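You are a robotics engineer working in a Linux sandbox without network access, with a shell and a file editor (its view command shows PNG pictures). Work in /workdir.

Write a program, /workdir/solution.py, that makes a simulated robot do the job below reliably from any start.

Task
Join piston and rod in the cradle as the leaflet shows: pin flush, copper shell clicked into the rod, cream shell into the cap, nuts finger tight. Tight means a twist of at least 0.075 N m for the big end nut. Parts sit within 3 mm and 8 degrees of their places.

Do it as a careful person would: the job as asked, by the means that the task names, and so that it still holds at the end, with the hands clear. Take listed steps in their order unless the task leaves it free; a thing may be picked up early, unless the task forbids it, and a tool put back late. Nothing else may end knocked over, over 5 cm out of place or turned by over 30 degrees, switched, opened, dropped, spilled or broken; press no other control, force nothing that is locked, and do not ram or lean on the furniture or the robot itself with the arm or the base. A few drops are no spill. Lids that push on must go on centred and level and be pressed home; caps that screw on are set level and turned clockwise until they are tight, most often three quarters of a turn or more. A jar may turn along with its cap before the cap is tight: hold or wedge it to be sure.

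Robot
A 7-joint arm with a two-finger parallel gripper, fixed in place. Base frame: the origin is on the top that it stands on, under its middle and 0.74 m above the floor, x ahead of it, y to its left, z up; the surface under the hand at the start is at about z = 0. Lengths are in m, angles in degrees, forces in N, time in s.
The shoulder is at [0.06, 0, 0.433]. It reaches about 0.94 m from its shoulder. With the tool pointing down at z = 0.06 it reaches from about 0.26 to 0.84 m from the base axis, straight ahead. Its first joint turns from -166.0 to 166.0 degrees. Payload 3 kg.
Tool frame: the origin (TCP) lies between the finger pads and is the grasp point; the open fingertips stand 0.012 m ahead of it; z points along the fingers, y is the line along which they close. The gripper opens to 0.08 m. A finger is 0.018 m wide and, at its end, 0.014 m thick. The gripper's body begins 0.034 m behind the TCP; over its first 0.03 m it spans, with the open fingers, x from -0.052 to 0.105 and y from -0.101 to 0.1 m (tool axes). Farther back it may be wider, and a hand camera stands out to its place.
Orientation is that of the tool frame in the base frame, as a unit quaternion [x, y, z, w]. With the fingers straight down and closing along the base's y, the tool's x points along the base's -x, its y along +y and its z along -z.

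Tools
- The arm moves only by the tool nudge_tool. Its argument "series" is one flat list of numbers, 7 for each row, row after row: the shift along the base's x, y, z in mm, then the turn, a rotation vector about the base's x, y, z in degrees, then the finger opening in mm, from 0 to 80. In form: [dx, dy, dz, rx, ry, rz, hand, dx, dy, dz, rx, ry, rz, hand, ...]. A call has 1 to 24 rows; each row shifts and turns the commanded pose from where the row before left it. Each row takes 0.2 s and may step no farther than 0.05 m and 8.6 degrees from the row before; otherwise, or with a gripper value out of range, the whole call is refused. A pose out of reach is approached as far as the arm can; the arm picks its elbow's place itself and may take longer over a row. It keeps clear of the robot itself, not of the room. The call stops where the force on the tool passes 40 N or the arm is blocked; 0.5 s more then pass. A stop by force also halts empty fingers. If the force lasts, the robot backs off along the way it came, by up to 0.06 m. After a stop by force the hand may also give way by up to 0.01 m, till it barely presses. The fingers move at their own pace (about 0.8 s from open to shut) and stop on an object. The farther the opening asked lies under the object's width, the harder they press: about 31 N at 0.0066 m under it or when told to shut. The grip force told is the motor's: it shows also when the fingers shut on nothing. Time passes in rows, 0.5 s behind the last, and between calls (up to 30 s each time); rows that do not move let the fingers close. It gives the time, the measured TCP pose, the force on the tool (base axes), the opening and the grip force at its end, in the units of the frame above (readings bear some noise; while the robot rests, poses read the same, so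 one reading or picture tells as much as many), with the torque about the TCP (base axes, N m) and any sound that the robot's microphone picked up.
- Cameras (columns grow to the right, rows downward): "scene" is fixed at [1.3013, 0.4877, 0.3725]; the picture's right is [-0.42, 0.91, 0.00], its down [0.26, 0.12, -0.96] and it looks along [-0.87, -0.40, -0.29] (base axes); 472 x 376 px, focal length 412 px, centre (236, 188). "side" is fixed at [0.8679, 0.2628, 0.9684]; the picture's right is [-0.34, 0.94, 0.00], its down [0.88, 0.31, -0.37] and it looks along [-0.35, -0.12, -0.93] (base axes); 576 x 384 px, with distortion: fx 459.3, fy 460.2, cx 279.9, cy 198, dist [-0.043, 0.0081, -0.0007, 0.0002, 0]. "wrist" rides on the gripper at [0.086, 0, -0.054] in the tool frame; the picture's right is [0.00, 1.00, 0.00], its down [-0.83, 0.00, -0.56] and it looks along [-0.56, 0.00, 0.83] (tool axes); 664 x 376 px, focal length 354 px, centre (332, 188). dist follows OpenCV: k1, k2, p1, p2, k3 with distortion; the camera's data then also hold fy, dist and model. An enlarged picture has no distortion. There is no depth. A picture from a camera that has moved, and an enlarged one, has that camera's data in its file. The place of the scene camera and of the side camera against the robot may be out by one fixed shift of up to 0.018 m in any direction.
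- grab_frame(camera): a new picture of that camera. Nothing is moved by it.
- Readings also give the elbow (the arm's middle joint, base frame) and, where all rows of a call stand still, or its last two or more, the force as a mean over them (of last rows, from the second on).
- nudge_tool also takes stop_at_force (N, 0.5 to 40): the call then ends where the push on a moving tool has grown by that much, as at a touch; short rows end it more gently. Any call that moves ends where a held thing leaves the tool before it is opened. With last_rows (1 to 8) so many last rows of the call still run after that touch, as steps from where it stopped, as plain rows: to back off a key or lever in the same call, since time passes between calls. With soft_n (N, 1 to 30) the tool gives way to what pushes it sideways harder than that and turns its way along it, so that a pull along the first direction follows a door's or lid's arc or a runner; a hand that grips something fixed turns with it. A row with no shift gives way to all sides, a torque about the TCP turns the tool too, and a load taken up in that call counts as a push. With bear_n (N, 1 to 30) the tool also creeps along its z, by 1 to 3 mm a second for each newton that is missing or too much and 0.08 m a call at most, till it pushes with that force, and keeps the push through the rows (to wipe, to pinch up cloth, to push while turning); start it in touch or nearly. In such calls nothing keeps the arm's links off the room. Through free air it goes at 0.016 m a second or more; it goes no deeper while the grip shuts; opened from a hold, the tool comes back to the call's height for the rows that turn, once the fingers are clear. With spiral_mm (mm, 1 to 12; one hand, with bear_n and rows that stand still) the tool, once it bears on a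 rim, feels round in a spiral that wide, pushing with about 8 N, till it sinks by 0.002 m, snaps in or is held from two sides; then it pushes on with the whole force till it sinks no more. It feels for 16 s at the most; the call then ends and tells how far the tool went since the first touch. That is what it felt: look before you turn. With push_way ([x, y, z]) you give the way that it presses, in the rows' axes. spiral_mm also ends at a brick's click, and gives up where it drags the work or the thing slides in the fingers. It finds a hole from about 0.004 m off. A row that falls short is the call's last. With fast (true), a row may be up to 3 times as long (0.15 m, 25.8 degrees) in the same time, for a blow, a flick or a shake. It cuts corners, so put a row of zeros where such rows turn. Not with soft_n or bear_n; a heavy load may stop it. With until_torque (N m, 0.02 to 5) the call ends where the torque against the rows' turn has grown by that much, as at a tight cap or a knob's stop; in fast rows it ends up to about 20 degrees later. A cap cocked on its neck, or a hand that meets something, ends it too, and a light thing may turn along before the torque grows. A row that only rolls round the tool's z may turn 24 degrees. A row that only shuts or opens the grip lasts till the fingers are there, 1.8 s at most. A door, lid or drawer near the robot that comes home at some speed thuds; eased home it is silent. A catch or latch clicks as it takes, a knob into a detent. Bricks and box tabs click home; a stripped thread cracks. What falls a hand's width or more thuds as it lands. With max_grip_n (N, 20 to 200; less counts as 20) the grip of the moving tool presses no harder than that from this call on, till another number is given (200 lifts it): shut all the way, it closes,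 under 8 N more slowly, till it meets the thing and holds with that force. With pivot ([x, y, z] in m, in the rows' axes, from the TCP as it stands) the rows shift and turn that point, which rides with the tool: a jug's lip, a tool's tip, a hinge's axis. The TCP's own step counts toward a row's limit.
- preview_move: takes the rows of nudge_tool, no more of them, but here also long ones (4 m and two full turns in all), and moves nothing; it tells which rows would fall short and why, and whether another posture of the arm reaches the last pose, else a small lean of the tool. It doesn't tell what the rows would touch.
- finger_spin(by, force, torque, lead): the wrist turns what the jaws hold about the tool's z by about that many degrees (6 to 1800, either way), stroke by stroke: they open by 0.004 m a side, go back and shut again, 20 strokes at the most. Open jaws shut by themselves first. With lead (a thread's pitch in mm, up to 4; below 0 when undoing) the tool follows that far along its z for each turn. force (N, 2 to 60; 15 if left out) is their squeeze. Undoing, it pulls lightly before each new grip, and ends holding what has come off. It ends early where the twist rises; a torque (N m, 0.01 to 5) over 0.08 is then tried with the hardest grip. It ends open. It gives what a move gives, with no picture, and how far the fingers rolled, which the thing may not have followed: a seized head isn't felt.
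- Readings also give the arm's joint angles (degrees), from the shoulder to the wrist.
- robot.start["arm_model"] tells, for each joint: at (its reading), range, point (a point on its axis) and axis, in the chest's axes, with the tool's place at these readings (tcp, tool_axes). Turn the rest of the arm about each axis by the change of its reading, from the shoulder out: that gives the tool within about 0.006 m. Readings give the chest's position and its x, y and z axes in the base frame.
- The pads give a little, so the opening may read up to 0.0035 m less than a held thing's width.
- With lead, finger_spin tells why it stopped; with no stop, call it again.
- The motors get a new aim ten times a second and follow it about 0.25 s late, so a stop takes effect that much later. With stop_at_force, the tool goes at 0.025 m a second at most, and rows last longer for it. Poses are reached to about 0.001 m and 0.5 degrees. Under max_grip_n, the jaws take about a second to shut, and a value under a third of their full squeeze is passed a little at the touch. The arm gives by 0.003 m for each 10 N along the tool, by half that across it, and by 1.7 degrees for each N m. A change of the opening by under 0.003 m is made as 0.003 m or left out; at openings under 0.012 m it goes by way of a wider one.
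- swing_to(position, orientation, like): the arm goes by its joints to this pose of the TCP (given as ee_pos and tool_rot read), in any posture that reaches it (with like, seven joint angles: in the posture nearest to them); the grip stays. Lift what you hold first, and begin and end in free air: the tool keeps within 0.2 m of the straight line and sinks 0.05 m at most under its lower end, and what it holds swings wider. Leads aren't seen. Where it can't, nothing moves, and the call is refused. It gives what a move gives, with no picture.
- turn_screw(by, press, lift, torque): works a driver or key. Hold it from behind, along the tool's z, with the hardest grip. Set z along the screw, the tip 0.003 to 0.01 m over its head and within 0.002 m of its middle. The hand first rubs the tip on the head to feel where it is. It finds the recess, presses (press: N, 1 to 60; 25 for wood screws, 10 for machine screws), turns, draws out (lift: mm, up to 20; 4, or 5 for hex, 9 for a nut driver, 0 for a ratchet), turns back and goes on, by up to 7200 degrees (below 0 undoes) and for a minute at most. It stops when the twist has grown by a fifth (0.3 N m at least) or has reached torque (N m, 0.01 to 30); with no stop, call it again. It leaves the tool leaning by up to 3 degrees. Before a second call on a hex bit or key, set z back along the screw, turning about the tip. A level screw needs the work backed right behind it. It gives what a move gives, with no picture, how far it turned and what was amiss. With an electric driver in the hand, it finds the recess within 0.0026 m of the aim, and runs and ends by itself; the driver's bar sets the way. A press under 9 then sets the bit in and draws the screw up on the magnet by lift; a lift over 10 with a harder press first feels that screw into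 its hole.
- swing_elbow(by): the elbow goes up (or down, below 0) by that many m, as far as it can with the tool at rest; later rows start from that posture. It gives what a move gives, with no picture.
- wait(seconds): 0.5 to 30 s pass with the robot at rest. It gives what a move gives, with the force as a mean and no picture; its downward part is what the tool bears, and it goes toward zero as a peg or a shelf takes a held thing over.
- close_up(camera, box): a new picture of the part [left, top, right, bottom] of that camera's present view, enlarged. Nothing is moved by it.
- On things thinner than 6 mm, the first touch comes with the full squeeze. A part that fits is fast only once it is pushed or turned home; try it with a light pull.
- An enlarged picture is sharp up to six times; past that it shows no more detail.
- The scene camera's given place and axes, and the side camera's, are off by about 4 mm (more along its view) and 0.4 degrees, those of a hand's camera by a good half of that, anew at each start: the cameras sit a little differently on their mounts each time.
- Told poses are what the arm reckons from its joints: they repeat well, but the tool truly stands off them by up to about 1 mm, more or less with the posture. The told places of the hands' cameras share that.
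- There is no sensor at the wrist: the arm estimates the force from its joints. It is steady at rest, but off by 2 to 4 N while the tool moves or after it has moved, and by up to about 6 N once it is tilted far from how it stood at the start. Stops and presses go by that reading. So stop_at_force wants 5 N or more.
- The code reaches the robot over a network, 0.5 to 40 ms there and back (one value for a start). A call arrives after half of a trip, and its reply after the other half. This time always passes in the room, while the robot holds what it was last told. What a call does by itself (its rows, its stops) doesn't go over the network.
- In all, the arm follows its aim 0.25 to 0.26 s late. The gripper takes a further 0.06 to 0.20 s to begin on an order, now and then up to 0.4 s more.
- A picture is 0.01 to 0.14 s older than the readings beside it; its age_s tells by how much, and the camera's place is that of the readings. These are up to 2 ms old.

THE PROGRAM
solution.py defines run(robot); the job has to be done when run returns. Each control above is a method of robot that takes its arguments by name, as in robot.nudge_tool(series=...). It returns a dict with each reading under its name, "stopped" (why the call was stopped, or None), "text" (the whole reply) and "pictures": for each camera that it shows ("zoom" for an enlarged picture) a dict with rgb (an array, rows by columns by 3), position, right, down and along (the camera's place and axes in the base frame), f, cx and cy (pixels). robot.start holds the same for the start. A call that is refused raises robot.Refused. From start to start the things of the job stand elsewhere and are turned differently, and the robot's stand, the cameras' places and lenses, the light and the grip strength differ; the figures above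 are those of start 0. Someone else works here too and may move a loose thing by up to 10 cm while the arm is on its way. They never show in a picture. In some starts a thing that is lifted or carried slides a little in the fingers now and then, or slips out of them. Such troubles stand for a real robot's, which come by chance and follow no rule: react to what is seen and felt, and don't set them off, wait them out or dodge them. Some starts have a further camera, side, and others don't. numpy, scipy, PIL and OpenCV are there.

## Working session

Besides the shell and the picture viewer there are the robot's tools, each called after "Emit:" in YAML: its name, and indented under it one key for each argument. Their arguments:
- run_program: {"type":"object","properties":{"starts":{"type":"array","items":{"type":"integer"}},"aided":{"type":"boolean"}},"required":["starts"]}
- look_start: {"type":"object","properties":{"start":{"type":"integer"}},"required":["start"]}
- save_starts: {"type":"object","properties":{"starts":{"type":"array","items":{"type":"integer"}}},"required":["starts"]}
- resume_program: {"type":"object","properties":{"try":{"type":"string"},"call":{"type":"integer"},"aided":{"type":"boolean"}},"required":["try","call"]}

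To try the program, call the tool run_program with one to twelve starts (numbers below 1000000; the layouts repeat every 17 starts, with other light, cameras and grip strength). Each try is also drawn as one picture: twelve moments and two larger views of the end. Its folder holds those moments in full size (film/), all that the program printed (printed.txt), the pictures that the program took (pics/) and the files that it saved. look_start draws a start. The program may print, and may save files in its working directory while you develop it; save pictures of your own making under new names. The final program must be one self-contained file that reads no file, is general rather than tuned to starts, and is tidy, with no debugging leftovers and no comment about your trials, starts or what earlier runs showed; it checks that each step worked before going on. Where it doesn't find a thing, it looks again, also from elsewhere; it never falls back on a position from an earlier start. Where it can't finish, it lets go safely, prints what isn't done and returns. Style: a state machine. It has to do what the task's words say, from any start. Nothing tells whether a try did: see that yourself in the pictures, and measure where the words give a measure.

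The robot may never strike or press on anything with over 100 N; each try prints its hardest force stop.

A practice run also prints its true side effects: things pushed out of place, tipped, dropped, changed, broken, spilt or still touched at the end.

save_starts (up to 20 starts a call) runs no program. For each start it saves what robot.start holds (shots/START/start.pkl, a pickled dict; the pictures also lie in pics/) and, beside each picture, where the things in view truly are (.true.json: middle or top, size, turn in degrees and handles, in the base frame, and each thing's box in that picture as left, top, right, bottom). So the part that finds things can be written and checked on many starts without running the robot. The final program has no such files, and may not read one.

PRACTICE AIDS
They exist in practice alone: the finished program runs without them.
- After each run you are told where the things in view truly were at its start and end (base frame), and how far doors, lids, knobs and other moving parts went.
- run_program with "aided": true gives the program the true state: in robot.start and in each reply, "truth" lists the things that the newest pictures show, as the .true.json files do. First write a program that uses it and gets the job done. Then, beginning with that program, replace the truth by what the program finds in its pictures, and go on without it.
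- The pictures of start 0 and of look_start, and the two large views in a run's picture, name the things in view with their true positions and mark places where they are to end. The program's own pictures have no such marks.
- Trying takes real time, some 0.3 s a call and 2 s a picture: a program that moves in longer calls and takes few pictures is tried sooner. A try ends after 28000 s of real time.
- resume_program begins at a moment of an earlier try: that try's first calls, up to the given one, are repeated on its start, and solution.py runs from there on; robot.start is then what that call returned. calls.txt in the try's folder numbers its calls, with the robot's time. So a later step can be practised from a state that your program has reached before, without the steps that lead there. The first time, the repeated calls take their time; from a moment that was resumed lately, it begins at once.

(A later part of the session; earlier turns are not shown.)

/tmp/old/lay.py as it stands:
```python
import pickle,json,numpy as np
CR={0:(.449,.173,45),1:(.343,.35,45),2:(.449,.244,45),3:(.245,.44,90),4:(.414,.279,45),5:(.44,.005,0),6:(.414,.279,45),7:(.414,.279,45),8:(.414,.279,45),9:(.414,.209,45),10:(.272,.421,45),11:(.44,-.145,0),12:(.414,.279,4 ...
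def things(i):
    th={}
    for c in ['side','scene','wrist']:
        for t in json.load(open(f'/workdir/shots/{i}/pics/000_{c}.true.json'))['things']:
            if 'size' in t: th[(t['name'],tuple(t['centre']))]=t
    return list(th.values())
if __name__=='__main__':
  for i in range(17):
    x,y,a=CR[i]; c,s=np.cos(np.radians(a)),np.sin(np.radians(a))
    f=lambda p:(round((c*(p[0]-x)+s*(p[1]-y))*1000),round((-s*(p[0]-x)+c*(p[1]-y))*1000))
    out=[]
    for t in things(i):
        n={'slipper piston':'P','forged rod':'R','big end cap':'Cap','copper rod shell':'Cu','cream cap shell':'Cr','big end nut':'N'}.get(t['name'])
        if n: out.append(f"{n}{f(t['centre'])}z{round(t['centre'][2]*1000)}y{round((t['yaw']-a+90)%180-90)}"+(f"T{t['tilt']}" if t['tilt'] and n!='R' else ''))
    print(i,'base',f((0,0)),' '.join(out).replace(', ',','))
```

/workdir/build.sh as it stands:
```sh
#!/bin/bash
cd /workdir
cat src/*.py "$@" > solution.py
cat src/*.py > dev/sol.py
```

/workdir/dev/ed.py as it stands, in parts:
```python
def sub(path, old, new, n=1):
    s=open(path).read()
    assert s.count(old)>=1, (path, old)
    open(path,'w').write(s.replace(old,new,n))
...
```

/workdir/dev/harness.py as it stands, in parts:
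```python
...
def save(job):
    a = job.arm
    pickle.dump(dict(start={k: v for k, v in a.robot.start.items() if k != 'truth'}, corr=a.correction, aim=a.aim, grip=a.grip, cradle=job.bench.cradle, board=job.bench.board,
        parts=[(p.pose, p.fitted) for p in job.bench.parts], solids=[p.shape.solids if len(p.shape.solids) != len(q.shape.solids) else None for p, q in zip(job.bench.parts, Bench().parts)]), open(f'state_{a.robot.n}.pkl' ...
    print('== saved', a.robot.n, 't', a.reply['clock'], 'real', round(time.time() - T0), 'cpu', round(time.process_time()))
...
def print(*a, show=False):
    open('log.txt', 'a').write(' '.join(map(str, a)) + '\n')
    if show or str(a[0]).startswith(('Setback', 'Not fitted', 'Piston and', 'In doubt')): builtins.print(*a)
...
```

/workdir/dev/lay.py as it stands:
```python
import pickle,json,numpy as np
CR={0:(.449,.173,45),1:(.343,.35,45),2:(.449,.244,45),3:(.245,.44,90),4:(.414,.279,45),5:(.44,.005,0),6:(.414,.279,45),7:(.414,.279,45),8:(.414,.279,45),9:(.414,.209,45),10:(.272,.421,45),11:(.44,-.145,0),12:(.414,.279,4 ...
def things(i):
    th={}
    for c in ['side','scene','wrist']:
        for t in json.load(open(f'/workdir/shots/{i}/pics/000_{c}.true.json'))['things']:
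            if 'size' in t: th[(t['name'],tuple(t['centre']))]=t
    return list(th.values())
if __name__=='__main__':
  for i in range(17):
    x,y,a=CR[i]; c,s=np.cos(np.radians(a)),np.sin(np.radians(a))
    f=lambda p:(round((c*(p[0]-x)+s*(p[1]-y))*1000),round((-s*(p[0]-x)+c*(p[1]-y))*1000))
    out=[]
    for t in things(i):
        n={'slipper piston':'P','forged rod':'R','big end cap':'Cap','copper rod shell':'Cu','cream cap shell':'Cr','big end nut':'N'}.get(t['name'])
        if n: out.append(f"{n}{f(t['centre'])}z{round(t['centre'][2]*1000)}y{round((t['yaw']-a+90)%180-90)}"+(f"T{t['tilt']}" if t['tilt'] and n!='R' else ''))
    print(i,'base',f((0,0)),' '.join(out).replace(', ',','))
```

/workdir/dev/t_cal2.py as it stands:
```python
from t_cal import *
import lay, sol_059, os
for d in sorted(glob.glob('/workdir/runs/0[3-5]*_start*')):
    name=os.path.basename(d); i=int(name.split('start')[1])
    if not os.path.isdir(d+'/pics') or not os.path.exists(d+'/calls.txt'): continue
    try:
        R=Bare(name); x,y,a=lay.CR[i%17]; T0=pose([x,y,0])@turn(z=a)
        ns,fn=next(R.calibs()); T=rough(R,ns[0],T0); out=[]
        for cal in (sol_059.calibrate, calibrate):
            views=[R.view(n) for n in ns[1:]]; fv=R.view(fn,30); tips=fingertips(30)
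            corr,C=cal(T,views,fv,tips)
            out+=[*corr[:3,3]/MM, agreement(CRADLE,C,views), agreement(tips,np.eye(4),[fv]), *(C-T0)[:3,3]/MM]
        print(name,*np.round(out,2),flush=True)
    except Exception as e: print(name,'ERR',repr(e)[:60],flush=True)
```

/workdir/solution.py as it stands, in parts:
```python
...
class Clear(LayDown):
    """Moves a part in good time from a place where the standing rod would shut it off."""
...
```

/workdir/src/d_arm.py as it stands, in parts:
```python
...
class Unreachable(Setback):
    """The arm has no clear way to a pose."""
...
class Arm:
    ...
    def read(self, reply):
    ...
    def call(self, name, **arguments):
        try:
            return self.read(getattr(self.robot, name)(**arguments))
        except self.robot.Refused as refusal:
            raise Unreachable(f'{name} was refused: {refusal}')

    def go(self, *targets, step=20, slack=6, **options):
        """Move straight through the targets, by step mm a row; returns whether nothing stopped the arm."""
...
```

```bash
cd /workdir && ./build.sh && cp solution.py dev/final_060_candidate.py && awk 'length>120' solution.py; ./build.sh dev/harness.py && python -c "import solution; print('ok')"
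```

```text
ok
```

Emit:
run_program:
  starts: [1127,1126,1033,1036,1123]

```text
start 1127: the program ran to its end; ended at 1369 s after 766 calls; force stops 0; side effects: none; picture: runs/060_start1127/film.png
truly, at the start (base frame, m): slipper piston middle [0.283, 0.06, 0.036], turned 4.0 degrees; forged rod middle [0.241, -0.095, 0.022], turned -99.0 degrees; bright piston pin middle [0.67, 0.015, 0.02], turned -88.0 degrees; big end cap middle [0.511, -0.122, 0.027], turned -46.0 degrees; copper rod shell middle [0.324, -0.187, 0.01], turned -85.0 degrees; cream cap shell middle [0.591, -0.175, 0.017], turned -153.0 degrees; big end nut middle [0.781, 0.124, 0.007], turned 92.0 degrees; big end nut middle [0.455, -0.196, 0.007], turned -152.0 degrees; piston cradle middle [0.44, 0.005, 0.089], turned 0.0 degrees; piston job board middle [0.44, -0.015, 0.012], turned 0.0 degrees; piston leaflet middle [0.347, 0.318, 0.133], turned -7.0 degrees
truly, at the end (base frame, m): slipper piston middle [0.44, 0.004, 0.069], turned 179.0 degrees; forged rod middle [0.439, 0.012, 0.132], turned 178.0 degrees; bright piston pin middle [0.44, 0.004, 0.071], turned 88.0 degrees; big end cap middle [0.439, 0.02, 0.19], turned -2.0 degrees; copper rod shell middle [0.44, 0.016, 0.164], turned -1.0 degrees; cream cap shell middle [0.439, 0.02, 0.186], turned 179.0 degrees; big end nut middle [0.44, 0.05, 0.198], turned 14.0 degrees; big end nut middle [0.439, -0.008, 0.205], turned -158.0 degrees; piston cradle middle [0.44, 0.005, 0.089], turned 0.0 degrees
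Piston and rod are joined.

start 1126: the program ran to its end; ended at 1382 s after 797 calls; force stops 0; side effects: none; picture: runs/060_start1126/film.png
truly, at the start (base frame, m): slipper piston middle [0.262, 0.134, 0.036], turned 45.0 degrees; forged rod middle [0.344, 0.068, 0.022], turned -52.0 degrees; bright piston pin middle [0.569, 0.449, 0.02], turned -42.0 degrees; big end cap middle [0.445, 0.419, 0.027], turned -160.0 degrees; copper rod shell middle [0.591, 0.276, 0.023], turned -64.0 degrees; cream cap shell middle [0.465, 0.107, 0.023], turned 58.0 degrees; big end nut middle [0.57, 0.154, 0.007], turned 156.0 degrees; big end nut middle [0.515, 0.418, 0.019], turned -18.0 degrees; piston leaflet middle [0.227, 0.453, 0.133], turned 46.0 degrees; piston cradle middle [0.414, 0.279, 0.089], turned 45.0 degrees; piston job board middle [0.428, 0.265, 0.012], turned 45.0 degrees
truly, at the end (base frame, m): slipper piston middle [0.414, 0.279, 0.069], turned 44.0 degrees; forged rod middle [0.409, 0.284, 0.132], turned 44.0 degrees; bright piston pin middle [0.414, 0.278, 0.071], turned -46.0 degrees; big end cap middle [0.403, 0.29, 0.19], turned -136.0 degrees; copper rod shell middle [0.406, 0.287, 0.164], turned 44.0 degrees; cream cap shell middle [0.403, 0.29, 0.186], turned 43.0 degrees; big end nut middle [0.423, 0.27, 0.205], turned -3.0 degrees; big end nut middle [0.382, 0.312, 0.197], turned -61.0 degrees; piston cradle middle [0.414, 0.279, 0.089], turned 45.0 degrees
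Setback: the second nut has slipped out of the fingers.
Piston and rod are joined.

start 1033: the program ran to its end; ended at 1657 s after 974 calls; force stops 0; side effects: none; picture: runs/060_start1033/film.png
truly, at the start (base frame, m): slipper piston middle [0.34, 0.23, 0.036], turned 90.0 degrees; forged rod middle [0.445, 0.241, 0.022], turned -12.0 degrees; bright piston pin middle [0.335, 0.67, 0.02], turned 3.0 degrees; big end cap middle [0.508, 0.571, 0.027], turned 15.0 degrees; copper rod shell middle [0.36, 0.33, 0.023], turned -92.0 degrees; cream cap shell middle [0.391, 0.575, 0.023], turned -4.0 degrees; big end nut middle [0.466, 0.361, 0.019], turned -14.0 degrees; big end nut middle [0.534, 0.47, 0.007], turned 176.0 degrees; piston cradle middle [0.345, 0.44, 0.089], turned 90.0 degrees; piston job board middle [0.365, 0.44, 0.012], turned 90.0 degrees; piston leaflet middle [0.087, 0.458, 0.133], turned 89.0 degrees
truly, at the end (base frame, m): slipper piston middle [0.346, 0.44, 0.069], turned 89.0 degrees; forged rod middle [0.338, 0.44, 0.132], turned 89.0 degrees; bright piston pin middle [0.346, 0.441, 0.071], turned -1.0 degrees; big end cap middle [0.33, 0.44, 0.19], turned -91.0 degrees; copper rod shell middle [0.334, 0.44, 0.164], turned -90.0 degrees; cream cap shell middle [0.33, 0.44, 0.186], turned 90.0 degrees; big end nut middle [0.358, 0.44, 0.205], turned -76.0 degrees; big end nut middle [0.3, 0.441, 0.197], turned -137.0 degrees; piston cradle middle [0.345, 0.44, 0.089], turned 90.0 degrees
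Setback: the copper shell has slipped out of the fingers.
Setback: the cream shell has slipped out of the fingers.
Setback: the cap has slipped out of the fingers.
Piston and rod are joined.

start 1036: the program ran to its end; ended at 1305 s after 763 calls; force stops 0; side effects: none; picture: runs/060_start1036/film.png
truly, at the start (base frame, m): slipper piston middle [0.201, 0.211, 0.036], turned 67.0 degrees; forged rod middle [0.273, 0.068, 0.022], turned -57.0 degrees; bright piston pin middle [0.498, 0.449, 0.02], turned -42.0 degrees; big end cap middle [0.511, 0.243, 0.027], turned 36.0 degrees; copper rod shell middle [0.477, 0.209, 0.023], turned 13.0 degrees; cream cap shell middle [0.512, 0.331, 0.023], turned 85.0 degrees; big end nut middle [0.58, 0.545, 0.007], turned 18.0 degrees; big end nut middle [0.321, 0.407, 0.019], turned -71.0 degrees; piston leaflet middle [0.156, 0.555, 0.133], turned 51.0 degrees; piston cradle middle [0.343, 0.279, 0.089], turned 45.0 degrees; piston job board middle [0.357, 0.265, 0.012], turned 45.0 degrees
truly, at the end (base frame, m): slipper piston middle [0.343, 0.279, 0.069], turned 44.0 degrees; forged rod middle [0.337, 0.284, 0.132], turned -136.0 degrees; bright piston pin middle [0.343, 0.279, 0.071], turned -46.0 degrees; big end cap middle [0.331, 0.29, 0.19], turned 44.0 degrees; copper rod shell middle [0.335, 0.287, 0.164], turned 44.0 degrees; cream cap shell middle [0.332, 0.289, 0.186], turned 43.0 degrees; big end nut middle [0.351, 0.269, 0.205], turned 0.0 degrees; big end nut middle [0.311, 0.312, 0.198], turned 59.0 degrees; piston cradle middle [0.343, 0.279, 0.089], turned 45.0 degrees
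Setback: the copper shell has been moved.
Piston and rod are joined.

start 1123: the program ran to its end; ended at 2262 s after 1466 calls; force stops 1, the hardest at 40 N; side effects: none; picture: runs/060_start1123/film.png
truly, at the start (base frame, m): slipper piston middle [0.181, 0.305, 0.036], turned -27.0 degrees; forged rod middle [0.273, 0.139, 0.022], turned -54.0 degrees; bright piston pin middle [0.499, 0.52, 0.02], turned -43.0 degrees; big end cap middle [0.457, 0.483, 0.027], turned 38.0 degrees; copper rod shell middle [0.562, 0.307, 0.011], turned 152.0 degrees; cream cap shell middle [0.426, 0.438, 0.023], turned 79.0 degrees; big end nut middle [0.489, 0.346, 0.019], turned 69.0 degrees; big end nut middle [0.715, 0.483, 0.007], turned -142.0 degrees; piston cradle middle [0.343, 0.35, 0.089], turned 45.0 degrees; piston job board middle [0.357, 0.336, 0.012], turned 45.0 degrees; piston leaflet middle [0.192, 0.617, 0.133], turned 56.0 degrees
truly, at the end (base frame, m): slipper piston middle [0.343, 0.35, 0.069], turned 45.0 degrees; forged rod middle [0.338, 0.355, 0.132], turned -136.0 degrees; bright piston pin middle [0.343, 0.349, 0.071], turned 134.0 degrees; big end cap middle [0.332, 0.361, 0.19], turned 44.0 degrees; copper rod shell middle [0.335, 0.358, 0.164], turned -136.0 degrees; cream cap shell middle [0.333, 0.361, 0.186], turned 45.0 degrees; big end nut middle [0.352, 0.34, 0.205], turned 179.0 degrees; big end nut middle [0.311, 0.383, 0.198], turned -60.0 degrees; piston cradle middle [0.343, 0.35, 0.089], turned 45.0 degrees
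Setback: the piston is not where it seemed to be.
Setback: the piston has slipped out of the fingers.
Setback: the piston has slipped out of the fingers.
Setback: the arm finds no way to its goal.
Setback: the arm was held up: the force on the tool passed its limit at 40 N (the readings are from after the stop); the commanded pose is now the measured one.
Setback: the arm finds no way to its goal.
Setback: the piston has slipped out of the fingers.
Setback: the cap has slipped out of the fingers.
Setback: the stud of the second nut is not where it was.
Piston and rod are joined.
```

```bash
cd /workdir/runs/060_start1123; grep -n -E "Setback|^plan|40 N|held thing|measure piston|leaflet fit|== saved" log.txt | head -60 | cut -c1-235; echo ...; grep -n -B12 -A14 "stud of the second" log.txt | cut -c1-200
```

```text
5:== saved 22 t 24.1 real 24 cpu 4
8:  measure piston [59, 64] 0.78/239 [-145.85   82.3    36.04] up [0. 0. 1.] moved [ 0.12 -0.26 -0.03]
34:== saved 104 t 152.8 real 181 cpu 48
36:Setback: the piston is not where it seemed to be.
39:  leaflet fit 130 0.86/141 [ 84. 298.] 11.1
40:  leaflet fit 130 0.88/146 [ 84. 297.] 11.1
41:  leaflet fit 130 0.72/104 [ 91. 299.] 11.0
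42:  leaflet fit 130 0.74/107 [ 86. 298.] 11.0
43:  leaflet fit 130 0.72/105 [ 91. 299.] 11.0
44:  leaflet fit 130 0.73/106 [ 91. 299.] 11.0
45:== saved 130 t 182.8 real 209 cpu 52
49:== saved 139 t 194.7 real 223 cpu 56
52:  measure piston [195, 211] 0.75/210 [-154.79   17.27   36.12] up [0. 0. 1.] moved [ 0.28 -0.05 -0.08]
53:== saved 211 t 256.4 real 276 cpu 66
56:  measure piston [213, 229] 0.78/224 [-154.73   17.45   35.93] up [ 0. -0.  1.] moved [-0.08  0.18 -0.19]
57:plan LayDown piston cost 6.1 w54 skew (0, 0, 0) tilt 0 > 0 [  11.   31.   27.  154.  -99.   13. -105.] [  21.   33.   27.  151.  -92.   14. -105.]
64:  measure piston [249, 254] 0.75/199 [-139.57   70.33   35.95] up [ 0. -0.  1.] moved [0.06 0.54 0.64]
65:== saved 254 t 318.0 real 347 cpu 81
68:  measure piston [256, 266] 0.74/194 [-139.51   70.33   35.96] up [-0. -0.  1.] moved [0.05 0.04 0.01]
69:plan SeatPiston piston cost 2.8 w54 skew (0, 0, 0) tilt -24 > -24 [  43.   29.   18.  144.  -16.   33. -164.] [  51.   28.   -6.  137.   62.   31. -149.]
71: #279 swing_to   [149.6 333.3 166.6] F [-0.1, -0.7, 1.7] T [0.0, 0.08, 0.16] o2.9/0.1 [49, 13, 23, 149, -1, 43, -166] the held thing left the tool; the commanded pose is now the measured one ['heard: thud', 'stopped: the held thing 
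72:Setback: the piston has slipped out of the fingers.
75:  leaflet fit 286 0.81/135 [ 85. 298.] 11.1
76:  leaflet fit 286 0.83/139 [ 84. 297.] 11.1
77:  leaflet fit 286 0.58/68 [ 89. 298.] 11.0
78:  leaflet fit 286 0.76/119 [ 85. 298.] 11.0
79:  leaflet fit 286 0.76/118 [ 85. 298.] 11.0
80:  leaflet fit 286 0.71/105 [ 92. 299.] 11.0
81:== saved 286 t 362.8 real 393 cpu 88
89:== saved 302 t 381.7 real 418 cpu 97
92:  measure piston [338, 342] 0.79/238 [-150.67  137.64   34.69] up [-0.44  0.1   0.89] moved [ 0.09 -0.26  0.47]
93:== saved 342 t 417.9 real 463 cpu 106
96:  measure piston [344, 348] 0.79/226 [-151.05  137.57   35.05] up [-0.44  0.1   0.89] moved [-0.21 -0.32  0.36]
97:plan SeatPiston piston cost 5.1 w54 skew (0, 0, 0) tilt -29 > -20 [ 74.  27.  10. 148. -88.  34. 107.] [  54.   28.   -8.  138.   61.   27. -145.]
99: #359 nudge_tool [-6.68  0.66 41.28  0.11  0.04  0.09] g0  [127.2 342.8  84.3] F [0.5, -0.5, 1.8] T [-0.04, 0.03, 0.0] o0.0/32.9  stopped in row 3: the held thing left the tool; the commanded pose is now the measured one 
100:Setback: the piston has slipped out of the fingers.
103:  leaflet fit 367 0.81/137 [ 85. 298.] 11.0
104:  leaflet fit 367 0.83/142 [ 84. 297.] 11.1
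105:  leaflet fit 367 0.72/108 [ 92. 299.] 11.0
106:  leaflet fit 367 0.72/109 [ 92. 299.] 11.0
107:  leaflet fit 367 0.72/108 [ 92. 299.] 11.0
108:  leaflet fit 367 0.72/108 [ 92. 299.] 11.0
109:== saved 367 t 462.5 real 502 cpu 111
117:== saved 384 t 491.5 real 540 cpu 124
120:  measure piston [420, 424] 0.82/244 [-154.03  145.42   31.9 ] up [-0.3   0.08  0.95] moved [-13.35  -4.19 -11.49]
121:== saved 424 t 526.6 real 578 cpu 132
124:  measure piston [426, 430] 0.79/229 [-153.94  145.19   32.  ] up [-0.3   0.08  0.95] moved [ 0.22 -0.11  0.09]
125:plan SeatPiston piston cost 5.2 w54 skew (0, 0, 0) tilt -26 > -24 [ 135.   44.  -43.  139. -137.   -4. -184.] [  51.   28.   -6.  137.   62.   31. -149.]
126:Setback: the arm finds no way to its goal.
129:  leaflet fit 470 0.82/135 [ 88. 303.] 9.6
130:  leaflet fit 470 0.76/120 [ 95. 304.] 9.5
131:  leaflet fit 470 0.75/116 [ 95. 304.] 9.5
132:  leaflet fit 470 0.76/118 [ 95. 304.] 9.5
133:  leaflet fit 470 0.72/106 [ 89. 303.] 9.5
134:  leaflet fit 470 0.82/135 [ 87. 303.] 9.6
135:== saved 470 t 578.3 real 617 cpu 138
138:  measure piston [472, 476] 0.77/222 [-154.18  145.05   32.04] up [-0.3   0.08  0.95] moved [-0.07 -0.26  0.04]
139:plan SeatPiston piston cost 7.2 w54 skew (0, 0, 0) tilt 43 > 44 [  93.   29.    1.  155. -130.   45.  -22.] [ 37.  32.  -2. 132.  66.  50.  21.]
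140: #479 swing_to   [106.7 325.8  70.9] F [0.1, 2.5, -0.8] T [-0.07, -0.02, -0.24] o12.0/0.0 [89, 29, 4, 155, -130, 46, -23] the force on the tool passed its limit at 40 N (the readings are from after the stop); the commanded pose is 
141:Setback: the arm was held up: the force on the tool passed its limit at 40 N (the readings are from after the stop); the commanded pose is now the measured one.
...
433-  track first nut [1274] 0.89/165 moved [0.2  0.01 0.07] [ 0.21 -0.25 -2.95] sway [-0.22 -0.06  0.07]
434-nut at [ 0.28 -0.3  -0.12] 72.8
435-== saved 1275 t 1833.3 real 2179 cpu 323
436-  track rod [1277, 1281] 0.68/126 moved [ 0.08 -0.17  0.02] [ 0.   -0.05  0.08] sway [-0.04 -0.11 -0.  ]
437-  track second nut [1283, 1286] 0.89/338 moved [-0.   -0.05 -0.01] [ 0.17 -0.05 -0.12] sway [-0.1   0.07  0.05]
438-  track second nut [1283, 1286] 0.89/339 moved [-0.   -0.01 -0.  ] [ 0.04 -0.02 -0.03] sway [-0.1   0.07  0.05]
439-  measure second nut [1283, 1286] 0.89/337 [ 100.57 -106.04   18.76] up [-0.  0. -1.] moved [-0.07  0.42  0.02]
440-plan RunNut second nut cost 5.5 w13 skew (0, 0, 0) tilt -0 > 8 [ -12.   58.   47.  116.  -70.   41. -197.] [  51.    3.    0.  146.  -14.   34. -103.]
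441-  track second nut [1292] 0.93/185 moved [-0.47  0.31  0.  ] [-0.03 -0.03  0.  ] sway [-0.  0.  0.]
442-  track second nut [1315] 0.80/103 moved [-0.52 -0.07 -0.38] [-0.1   0.53  0.03] sway [ 0.02 -0.11 -0.01]
443-  track second nut [1317] 0.78/98 moved [-0.34 -0.03  0.27] [-0.02 -0.18 -0.  ] sway [ 0.01 -0.04  0.02]
444-  stud 1317 0.44 from cap [-1.11 -0.42  0.  ]
445:Setback: the stud of the second nut is not where it was.
446-push second nut 0.65 0.2
447-  landed [-0.17 -0.36 -0.51] world [-0.33 -0.22  0.51]
448-  cradle fit 1345 0.90/209 [0.74 0.03]
449-  cradle fit 1345 0.90/209 [0.75 0.03]
450-  leaflet fit 1347 0.82/130 [ 87. 303.] 9.6
451-  leaflet fit 1347 0.78/114 [ 95. 304.] 9.5
452-  leaflet fit 1347 0.75/107 [ 94. 304.] 9.5
453-  leaflet fit 1347 0.78/114 [ 95. 304.] 9.5
454-  leaflet fit 1347 0.83/131 [ 88. 303.] 9.6
455-  leaflet fit 1347 0.82/130 [ 87. 303.] 9.6
456-== saved 1347 t 1922.6 real 2287 cpu 331
457-  track rod [1349, 1352] 0.66/127 moved [ 0.26  0.12 -0.1 ] [ 0.36 -0.19 -0.6 ] sway [-0.19 -0.22 -0.05]
458-  track second nut [1354, 1357] 0.89/334 moved [0.01 0.01 0.01] [-0.01  0.06 -0.03] sway [-0.11  0.08  0.06]
459-  track second nut [1354, 1357] 0.89/334 moved [-0. -0. -0.] [ 0.01 -0.   -0.01] sway [-0.11  0.08  0.06]
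```

```bash
cd /workdir/runs/060_start1123; sed -n 120,185p log.txt | grep -v "leaflet fit\|cradle fit" | cut -c1-215; sed -n 430,482p calls.txt | awk '{printf "%s:%s:%s ", $1,$2,substr($4,1,1)}'; sed -n 460,470p log.txt | cut -c1-150; cd /workdir/dev; python - <<'E'
from PIL import Image
import glob
d='/workdir/runs/060_start1123/'
fs=[d+'ov_1317s.jpg',d+'ov_0476.jpg']+sorted(glob.glob(d+'ov_13[6-9]*s.jpg'))[:1]+[d+'ov_0470.jpg']
W=Image.new('RGB',(1328,752))
for n,f in enumerate(fs): W.paste(Image.open(f),(664*(n%2),376*(n//2)))
W.save('/tmp/m.png'); print(fs)
E
```

```text
  measure piston [420, 424] 0.82/244 [-154.03  145.42   31.9 ] up [-0.3   0.08  0.95] moved [-13.35  -4.19 -11.49]
== saved 424 t 526.6 real 578 cpu 132
  track piston [426, 430] 0.79/229 moved [ 0.01  0.01 -0.03] [ 0. -0. -0.] sway [ 0.11  0.15 -0.02]
  track piston [426, 430] 0.79/229 moved [ 0. -0. -0.] [-0. -0. -0.] sway [ 0.11  0.15 -0.02]
  measure piston [426, 430] 0.79/229 [-153.94  145.19   32.  ] up [-0.3   0.08  0.95] moved [ 0.22 -0.11  0.09]
plan SeatPiston piston cost 5.2 w54 skew (0, 0, 0) tilt -26 > -24 [ 135.   44.  -43.  139. -137.   -4. -184.] [  51.   28.   -6.  137.   62.   31. -149.]
Setback: the arm finds no way to its goal.
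== saved 470 t 578.3 real 617 cpu 138
  track piston [472, 476] 0.77/223 moved [ 0.01 -0.03  0.03] [-0.02  0.02  0.01] sway [-0.01  0.2   0.02]
  track piston [472, 476] 0.77/222 moved [-0. -0.  0.] [-0.  0. -0.] sway [-0.01  0.2   0.02]
  measure piston [472, 476] 0.77/222 [-154.18  145.05   32.04] up [-0.3   0.08  0.95] moved [-0.07 -0.26  0.04]
plan SeatPiston piston cost 7.2 w54 skew (0, 0, 0) tilt 43 > 44 [  93.   29.    1.  155. -130.   45.  -22.] [ 37.  32.  -2. 132.  66.  50.  21.]
 #479 swing_to   [106.7 325.8  70.9] F [0.1, 2.5, -0.8] T [-0.07, -0.02, -0.24] o12.0/0.0 [89, 29, 4, 155, -130, 46, -23] the force on the tool passed its limit at 40 N (the readings are from after the stop); the co
Setback: the arm was held up: the force on the tool passed its limit at 40 N (the readings are from after the stop); the commanded pose is now the measured one.
== saved 487 t 609.0 real 644 cpu 144
  track piston [489, 493] 0.79/231 moved [ 0.01 -0.03  0.03] [-0.02  0.01  0.01] sway [-0.06  0.22  0.03]
  track piston [489, 493] 0.78/230 moved [-0. -0.  0.] [-0. -0. -0.] sway [-0.06  0.22  0.03]
  measure piston [489, 493] 0.78/230 [-154.37  145.62   31.92] up [-0.3   0.08  0.95] moved [-0.54  0.27 -0.12]
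plan SeatPiston piston cost 11.2 w54 skew (0, 0, 0) tilt -26 > -24 [ 134.   43.  -42.  139. -138.   -3. -185.] [  51.   28.   -6.  137.   62.   31. -149.]
Setback: the arm finds no way to its goal.
== saved 564 t 699.8 real 713 cpu 158
  track piston [566, 570] 0.78/225 moved [ 0.03 -0.04  0.02] [-0.03 -0.01  0.  ] sway [-0.08  0.28  0.09]
  track piston [566, 570] 0.78/225 moved [ 0. -0.  0.] [ 0. -0.  0.] sway [-0.08  0.28  0.09]
  measure piston [566, 570] 0.78/225 [-154.32  145.54   31.98] up [-0.3   0.08  0.95] moved [ 0.09 -0.02  0.06]
plan SeatPiston piston cost 13.2 w54 skew (0, 0, 0) tilt 39 > 40 [  87.   28.    3.  154. -129.   41.  -27.] [ 39.  31.  -3. 133.  66.  46.  22.]
  track piston [575] 0.74/91 moved [-0.01 -0.14  0.13] [-0.01  0.05  0.02] sway [-0. -0. -0.]
 #580 nudge_tool [-0.84 -0.   -0.95  0.   -0.   -0.  ] g0  [121.9 338.2  76.9] F [-0.1, -0.3, -1.0] T [0.27, -0.03, -0.03] o37.2/0.0  stopped in row 1: the held thing left the tool; the commanded pose is now the mea
Setback: the piston has slipped out of the fingers.
== saved 588 t 739.3 real 750 cpu 164
  measure failed the piston is not where it seemed to be 590 [-147.41  160.35   67.89]
  measure failed the piston is not where it seemed to be 593 [-133.26  146.23   46.89]
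  measure failed the piston is not where it seemed to be 596 [-154.51  181.56   55.89]
  measure failed the piston is not where it seemed to be 598 [-133.29  174.51   85.89]
  measure failed the piston is not where it seemed to be 600 [-119.13  160.39   61.89]
430:537.7:c 431:541.0:s 432:542.8:s 433:544.6:s 434:545.9:s 435:546.7:s 436:547.5:s 437:548.3:s 438:549.1:s 439:549.9:s 440:550.6:s 441:551.5:s 442:552.2:s 443:553.0:s 444:553.9:s 445:554.9:s 446:555.9:s 447:556.8:s 448:557.6:s 449:558.5:s 450:559.3:s 451:560.2:s 452:561.0:s 453:561.9:s 454:563.0:n 455:564.8:n 456:567.9:n 457:569.2:s 458:571.2:s 459:573.1:s 460:575.1:s 461:575.1:g 462:578.3:s 463:578.3:g 464:582.2:s 465:582.3:c 466:586.6:s 467:589.2:s 468:590.4:s 469:590.4:c 470:594.2:s 471:596.3:s 472:597.9:s 473:598.6:n 474:600.1:n 475:603.3:n 476:605.4:s 477:607.2:s 478:607.2:g 479:609.0:s 480:609.1:g 481:613.0:s 482:613.0:c   measure second nut [1354, 1357] 0.89/334 [  99.99 -106.03   18.92] up [-0. -0. -1.] moved [0.06 0.3  0.01]
plan RunNut second nut cost 8.6 w13 skew (0, 0, 0) tilt -0 > 7 [ -12.   58.   47.  116.  -70.   41. -197.] [ 51.   2.   0. 146. -13.  34. -42.]
  track second nut [1363] 0.93/185 moved [-0.08 -0.41  0.08] [0.09 0.01 0.08] sway [-0.  0.  0.]
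  track second nut [1383] 0.76/95 moved [ 0.34 -0.27  0.05] [-0.05 -0.11  0.03] sway [-0.16 -0.07 -0.  ]
  track second nut [1385] 0.76/95 moved [ 0.12 -0.1   0.25] [-0.02 -0.04  0.02] sway [-0.06 -0.03  0.01]
  stud 1385 0.79 from cap [0.08 0.07 0.01]
  stud moved [-0.31  0.53  0.06] hold [-0.74 -0.21 13.89] roll -120
 #1387 nudge_tool [  1.43  -1.55 -16.37   0.     0.     0.  ] g0 {'stop_at_force': 6} [349.8 342.8 226.2] F [-1.3, -0.4, 3.5] T [-0.1, -0.12, 0.03] o1
push second nut 1.52 0.2
  landed [-0.26  0.19 -1.48] world [-0.18 -0.18  1.49]
 #1388 finger_spin  {'by': 1080.0, 'force': 20, 'lead': 1.25, 'torque': 0.15} [350.3 342.4 221.4] F [-1.9, -0.6, 0.7] T [-0.06, -0.05, 0.09] o20.3/0.1Traceback (most recent call last):
  File "<stdin>", line 6, in <module>
    fp = builtins.open(filename, "rb")
FileNotFoundError: [Errno 2] No such file or directory: '/workdir/runs/060_start1123/ov_0470.jpg'
```

View /tmp/m.png

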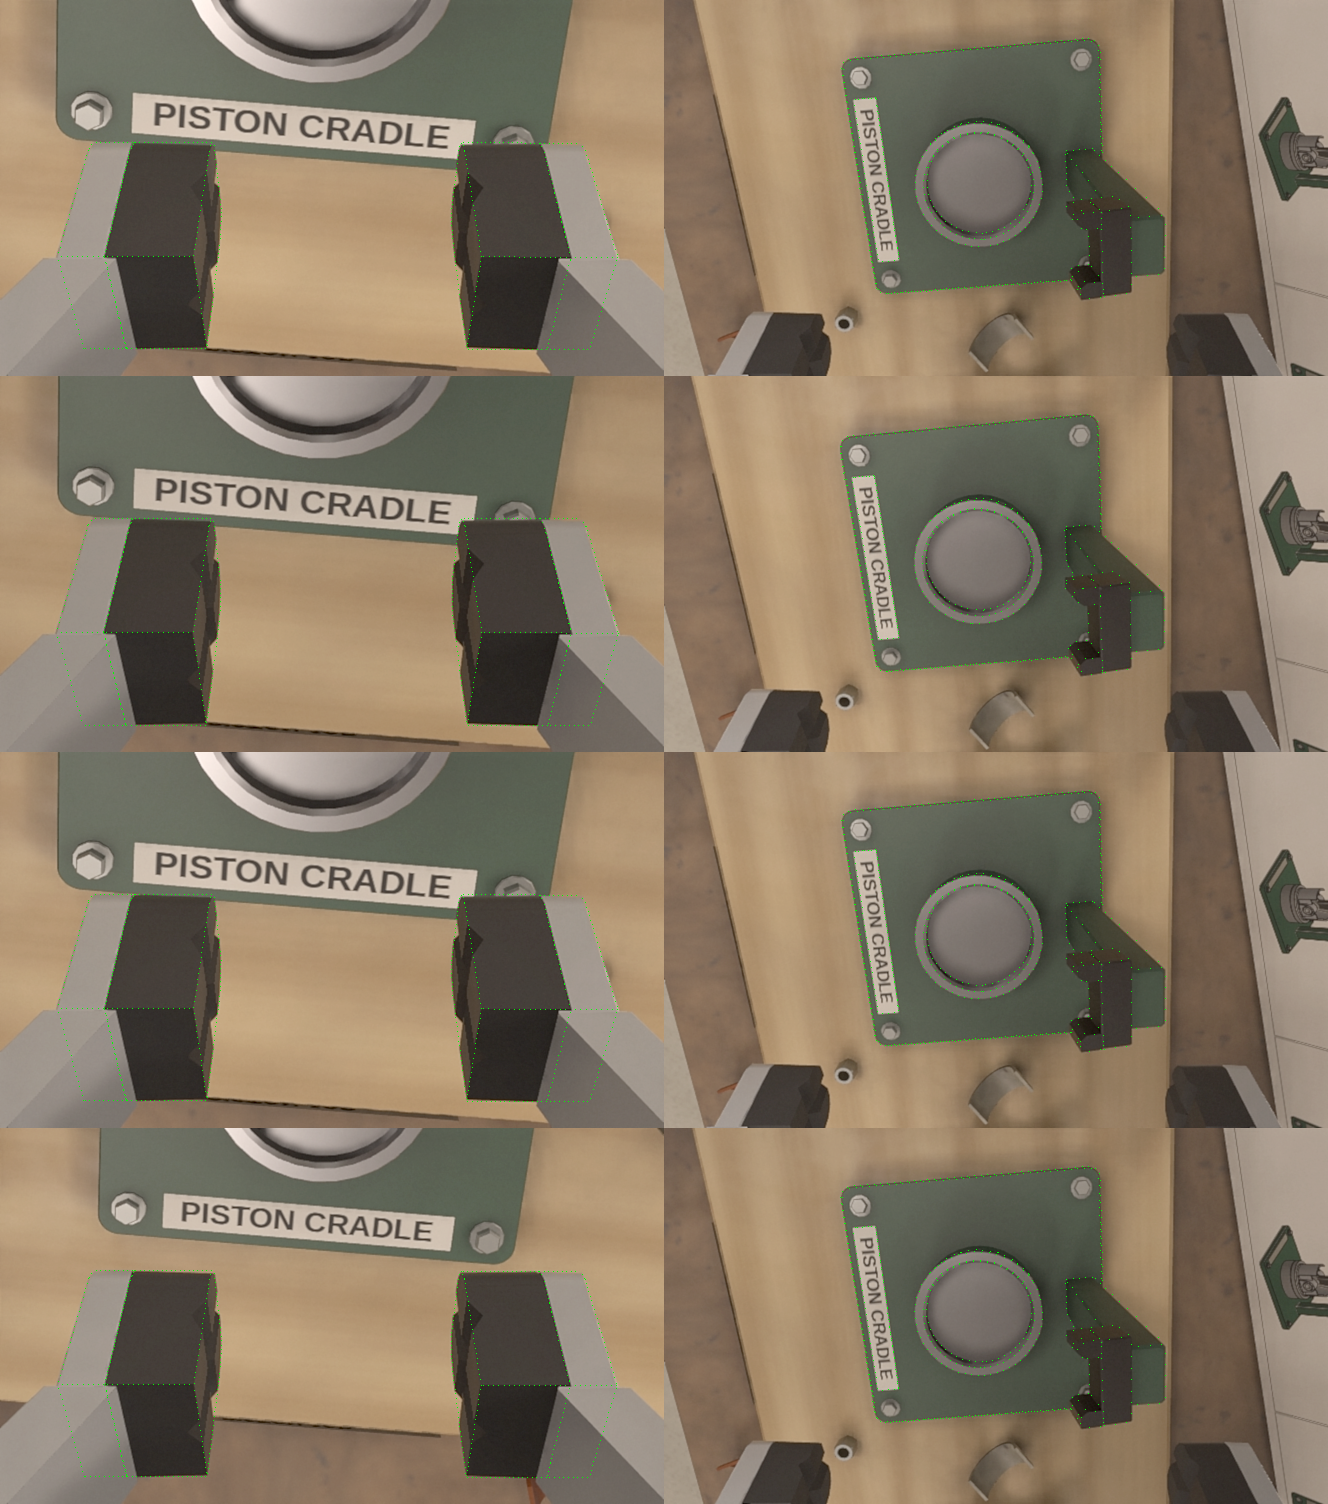

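```bash
cd /workdir/runs; for s in 1127 1126 1033 1036 1123; do echo $s $(grep -B1 -E "^press" 060_start$s/log.txt | grep -E "^press" | cut -c1-90); done; grep -h "^press" 05[0-5]*/log.txt | sed 's/.*\] \[//; s/\].*//' | awk '{print int($3/5)*5}' | sort -n | uniq -c | tr '\n' ';'; cd /workdir/dev; python - <<'E'
from PIL import Image
d='/workdir/runs/060_start1123/'
fs=[d+'ov_1317s.jpg',d+'ov_1385s.jpg',d+'ov_0476.jpg',d+'ov_0472.jpg']
W=Image.new('RGB',(1328,752))
for n,f in enumerate(fs): W.paste(Image.open(f),(664*(n%2),376*(n//2)))
W.save('/tmp/m2.png')
E
```

```text
1127 press [0.48 1.46 7.67] [-0.9 0.5 -1. ] {'snap'} press [-0.11 0.47 7.48] [-3.3 -1. 28. ] {'snap'}
1126 press [-0. 0.98 7.81] [-0.5 0.9 0.6] {'snap'} press [0.22 0.3 7.31] [-5.1 -1.5 21.7] {'snap'}
1033 press [-0.54 -0.02 7.36] [ 1. -0.9 0.3] {'snap'} press [1.13 0.68 7.51] [-3.1 -6.1 28.1] {'snap'}
1036 press [0.51 0.14 7.11] [-0.8 -1. 0.6] {'snap'} press [0.67 0.91 7.28] [-3.9 -1.5 17.8] {'snap'}
1123 press [-0.86 0.74 7.48] [-0.1 -0.4 2.1] {'snap'} press [0.34 0.57 7.32] [-4. -3.9 27.3] {'snap'}
     31 0;      1 10;      7 15;     13 20;      9 25;      1 30;
```

View /tmp/m2.png

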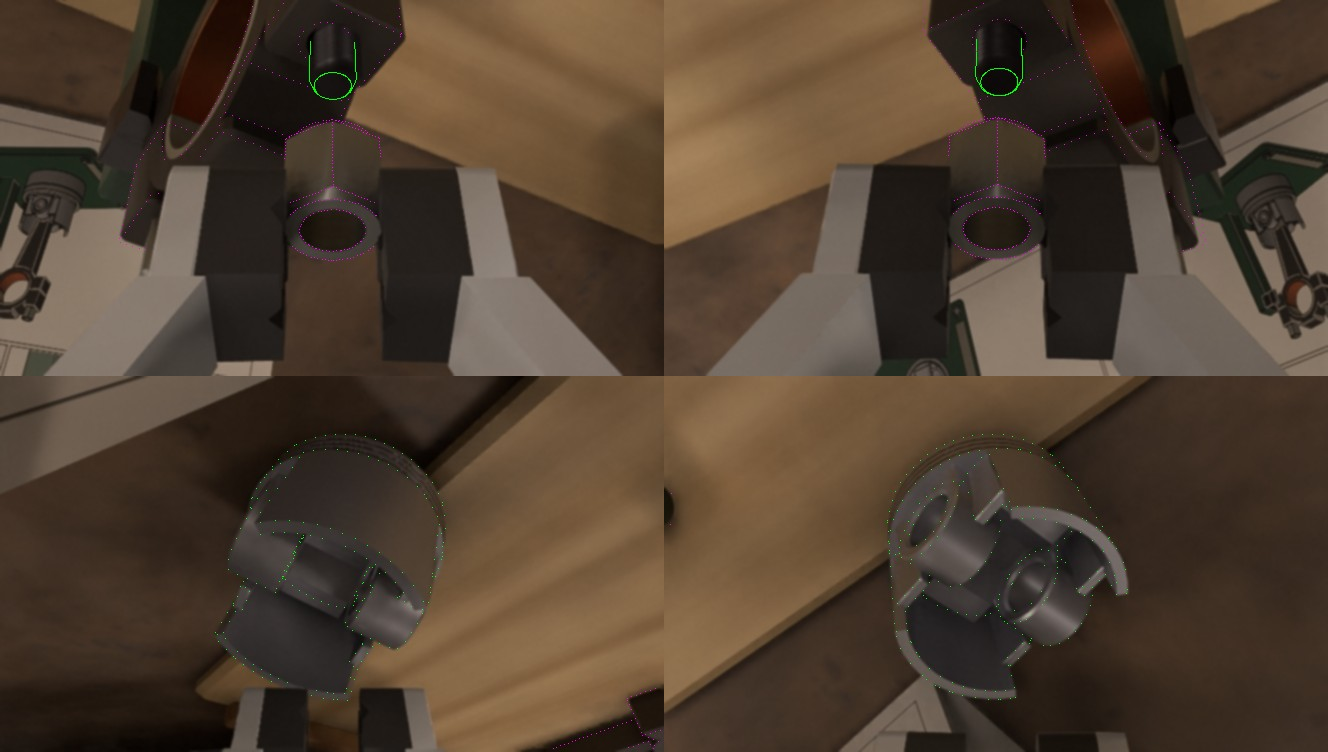

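```bash
cd /workdir && cat > solution.py <<'E'
def run(robot):
    print(robot.start['text'][-700:])
E
```

```text
(no output)
```

Emit:
resume_program:
  try: "059_start1127"
  call: 462

```text
start 1127: the program ran to its end; ended at 651 s after 0 calls; force stops 0; side effects: wr lower is still touched; picture: runs/061_start1127/film.png
truly, at the start (base frame, m): slipper piston middle [0.283, 0.06, 0.036], turned 4.0 degrees; forged rod middle [0.241, -0.095, 0.022], turned -99.0 degrees; bright piston pin middle [0.67, 0.015, 0.02], turned -88.0 degrees; big end cap middle [0.511, -0.122, 0.027], turned -46.0 degrees; copper rod shell middle [0.324, -0.187, 0.01], turned -85.0 degrees; cream cap shell middle [0.591, -0.175, 0.017], turned -153.0 degrees; big end nut middle [0.781, 0.124, 0.007], turned 92.0 degrees; big end nut middle [0.455, -0.196, 0.007], turned -152.0 degrees; piston cradle middle [0.44, 0.005, 0.089], turned 0.0 degrees; piston job board middle [0.44, -0.015, 0.012], turned 0.0 degrees; piston leaflet middle [0.347, 0.318, 0.133], turned -7.0 degrees
truly, at the end (base frame, m): slipper piston middle [0.44, 0.005, 0.069], turned 179.0 degrees; forged rod middle [0.439, 0.012, 0.132], turned 179.0 degrees; bright piston pin middle [0.439, 0.005, 0.071], turned -91.0 degrees; big end cap middle [0.511, -0.122, 0.027], turned -46.0 degrees; copper rod shell middle [0.439, 0.016, 0.164], turned -1.0 degrees; cream cap shell middle [0.512, -0.123, 0.032], turned 135.0 degrees; big end nut middle [0.781, 0.124, 0.007], turned 92.0 degrees; big end nut middle [0.455, -0.196, 0.007], turned -152.0 degrees; piston job board middle [0.44, -0.015, 0.012], turned 0.0 degrees; piston cradle middle [0.44, 0.005, 0.089], turned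 0.0 degrees
clock: 650.7
ee_pos: [0.5115, -0.1218, 0.0371]
tool_rot: [-0.373, 0.928, -0.001, 0.004]
force: [-3.2, 0.5, 23.6]
wrist_torque: [0.05, -0.01, 0.05]
opening: 0.0
grasp_force: 32.8
joint angles: [-39.2, 43.3, 14.8, 130.5, -55.8, 11.9, -17.0]
elbow: [0.2859, -0.1569, 0.6081]
joints allow a turn about the tool's z of: [230.0, -200.0]
chest position: [0.0001, 0.0, 0.433]
chest axes: [[1.0, 0.0, 0.0003], [0.0, 1.0, -0.0001], [-0.0003, 0.0001, 1.0]]
heard: snap
```

```bash
cd /workdir/dev && python - <<'E'
from ed import sub
sub('/workdir/src/d_arm.py', '''        try:
            return self.read(getattr(self.robot, name)(**arguments))
        except self.robot.Refused as refusal:
            raise Unreachable(f'{name} was refused: {refusal}')
''', '''        try:
            reply = self.read(getattr(self.robot, name)(**arguments))
        except self.robot.Refused as refusal:
            raise Unreachable(f'{name} was refused: {refusal}')
        if 'passed its limit' in (reply['stopped'] or ''):
            print(f'Knock: {name} was stopped by the force limit at {reply["clock"]:.0f} s.')
        return reply
''')
E
cd .. && ./build.sh && awk 'length>120' solution.py; cd dev && python fake.py 5 | tail -2; cd ..; cp solution.py dev/final_062.py; md5sum solution.py
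```

```text
5 OK 70s swings 368 | Sea:pis c3.4 | Sta:rod c4.3 | Ins:pin c3.3 | Lay:cop c5.8 | Cli:cop c2.4 | Lay:cre c4.5 | Cli:cre c1.8 | Lay:cap c6.0 | Fit:cap c1.9 | Run:fir c4.9 | Run:sec c3.1
18da649f0f1f6e8bae77b6080153fd93  solution.py
```

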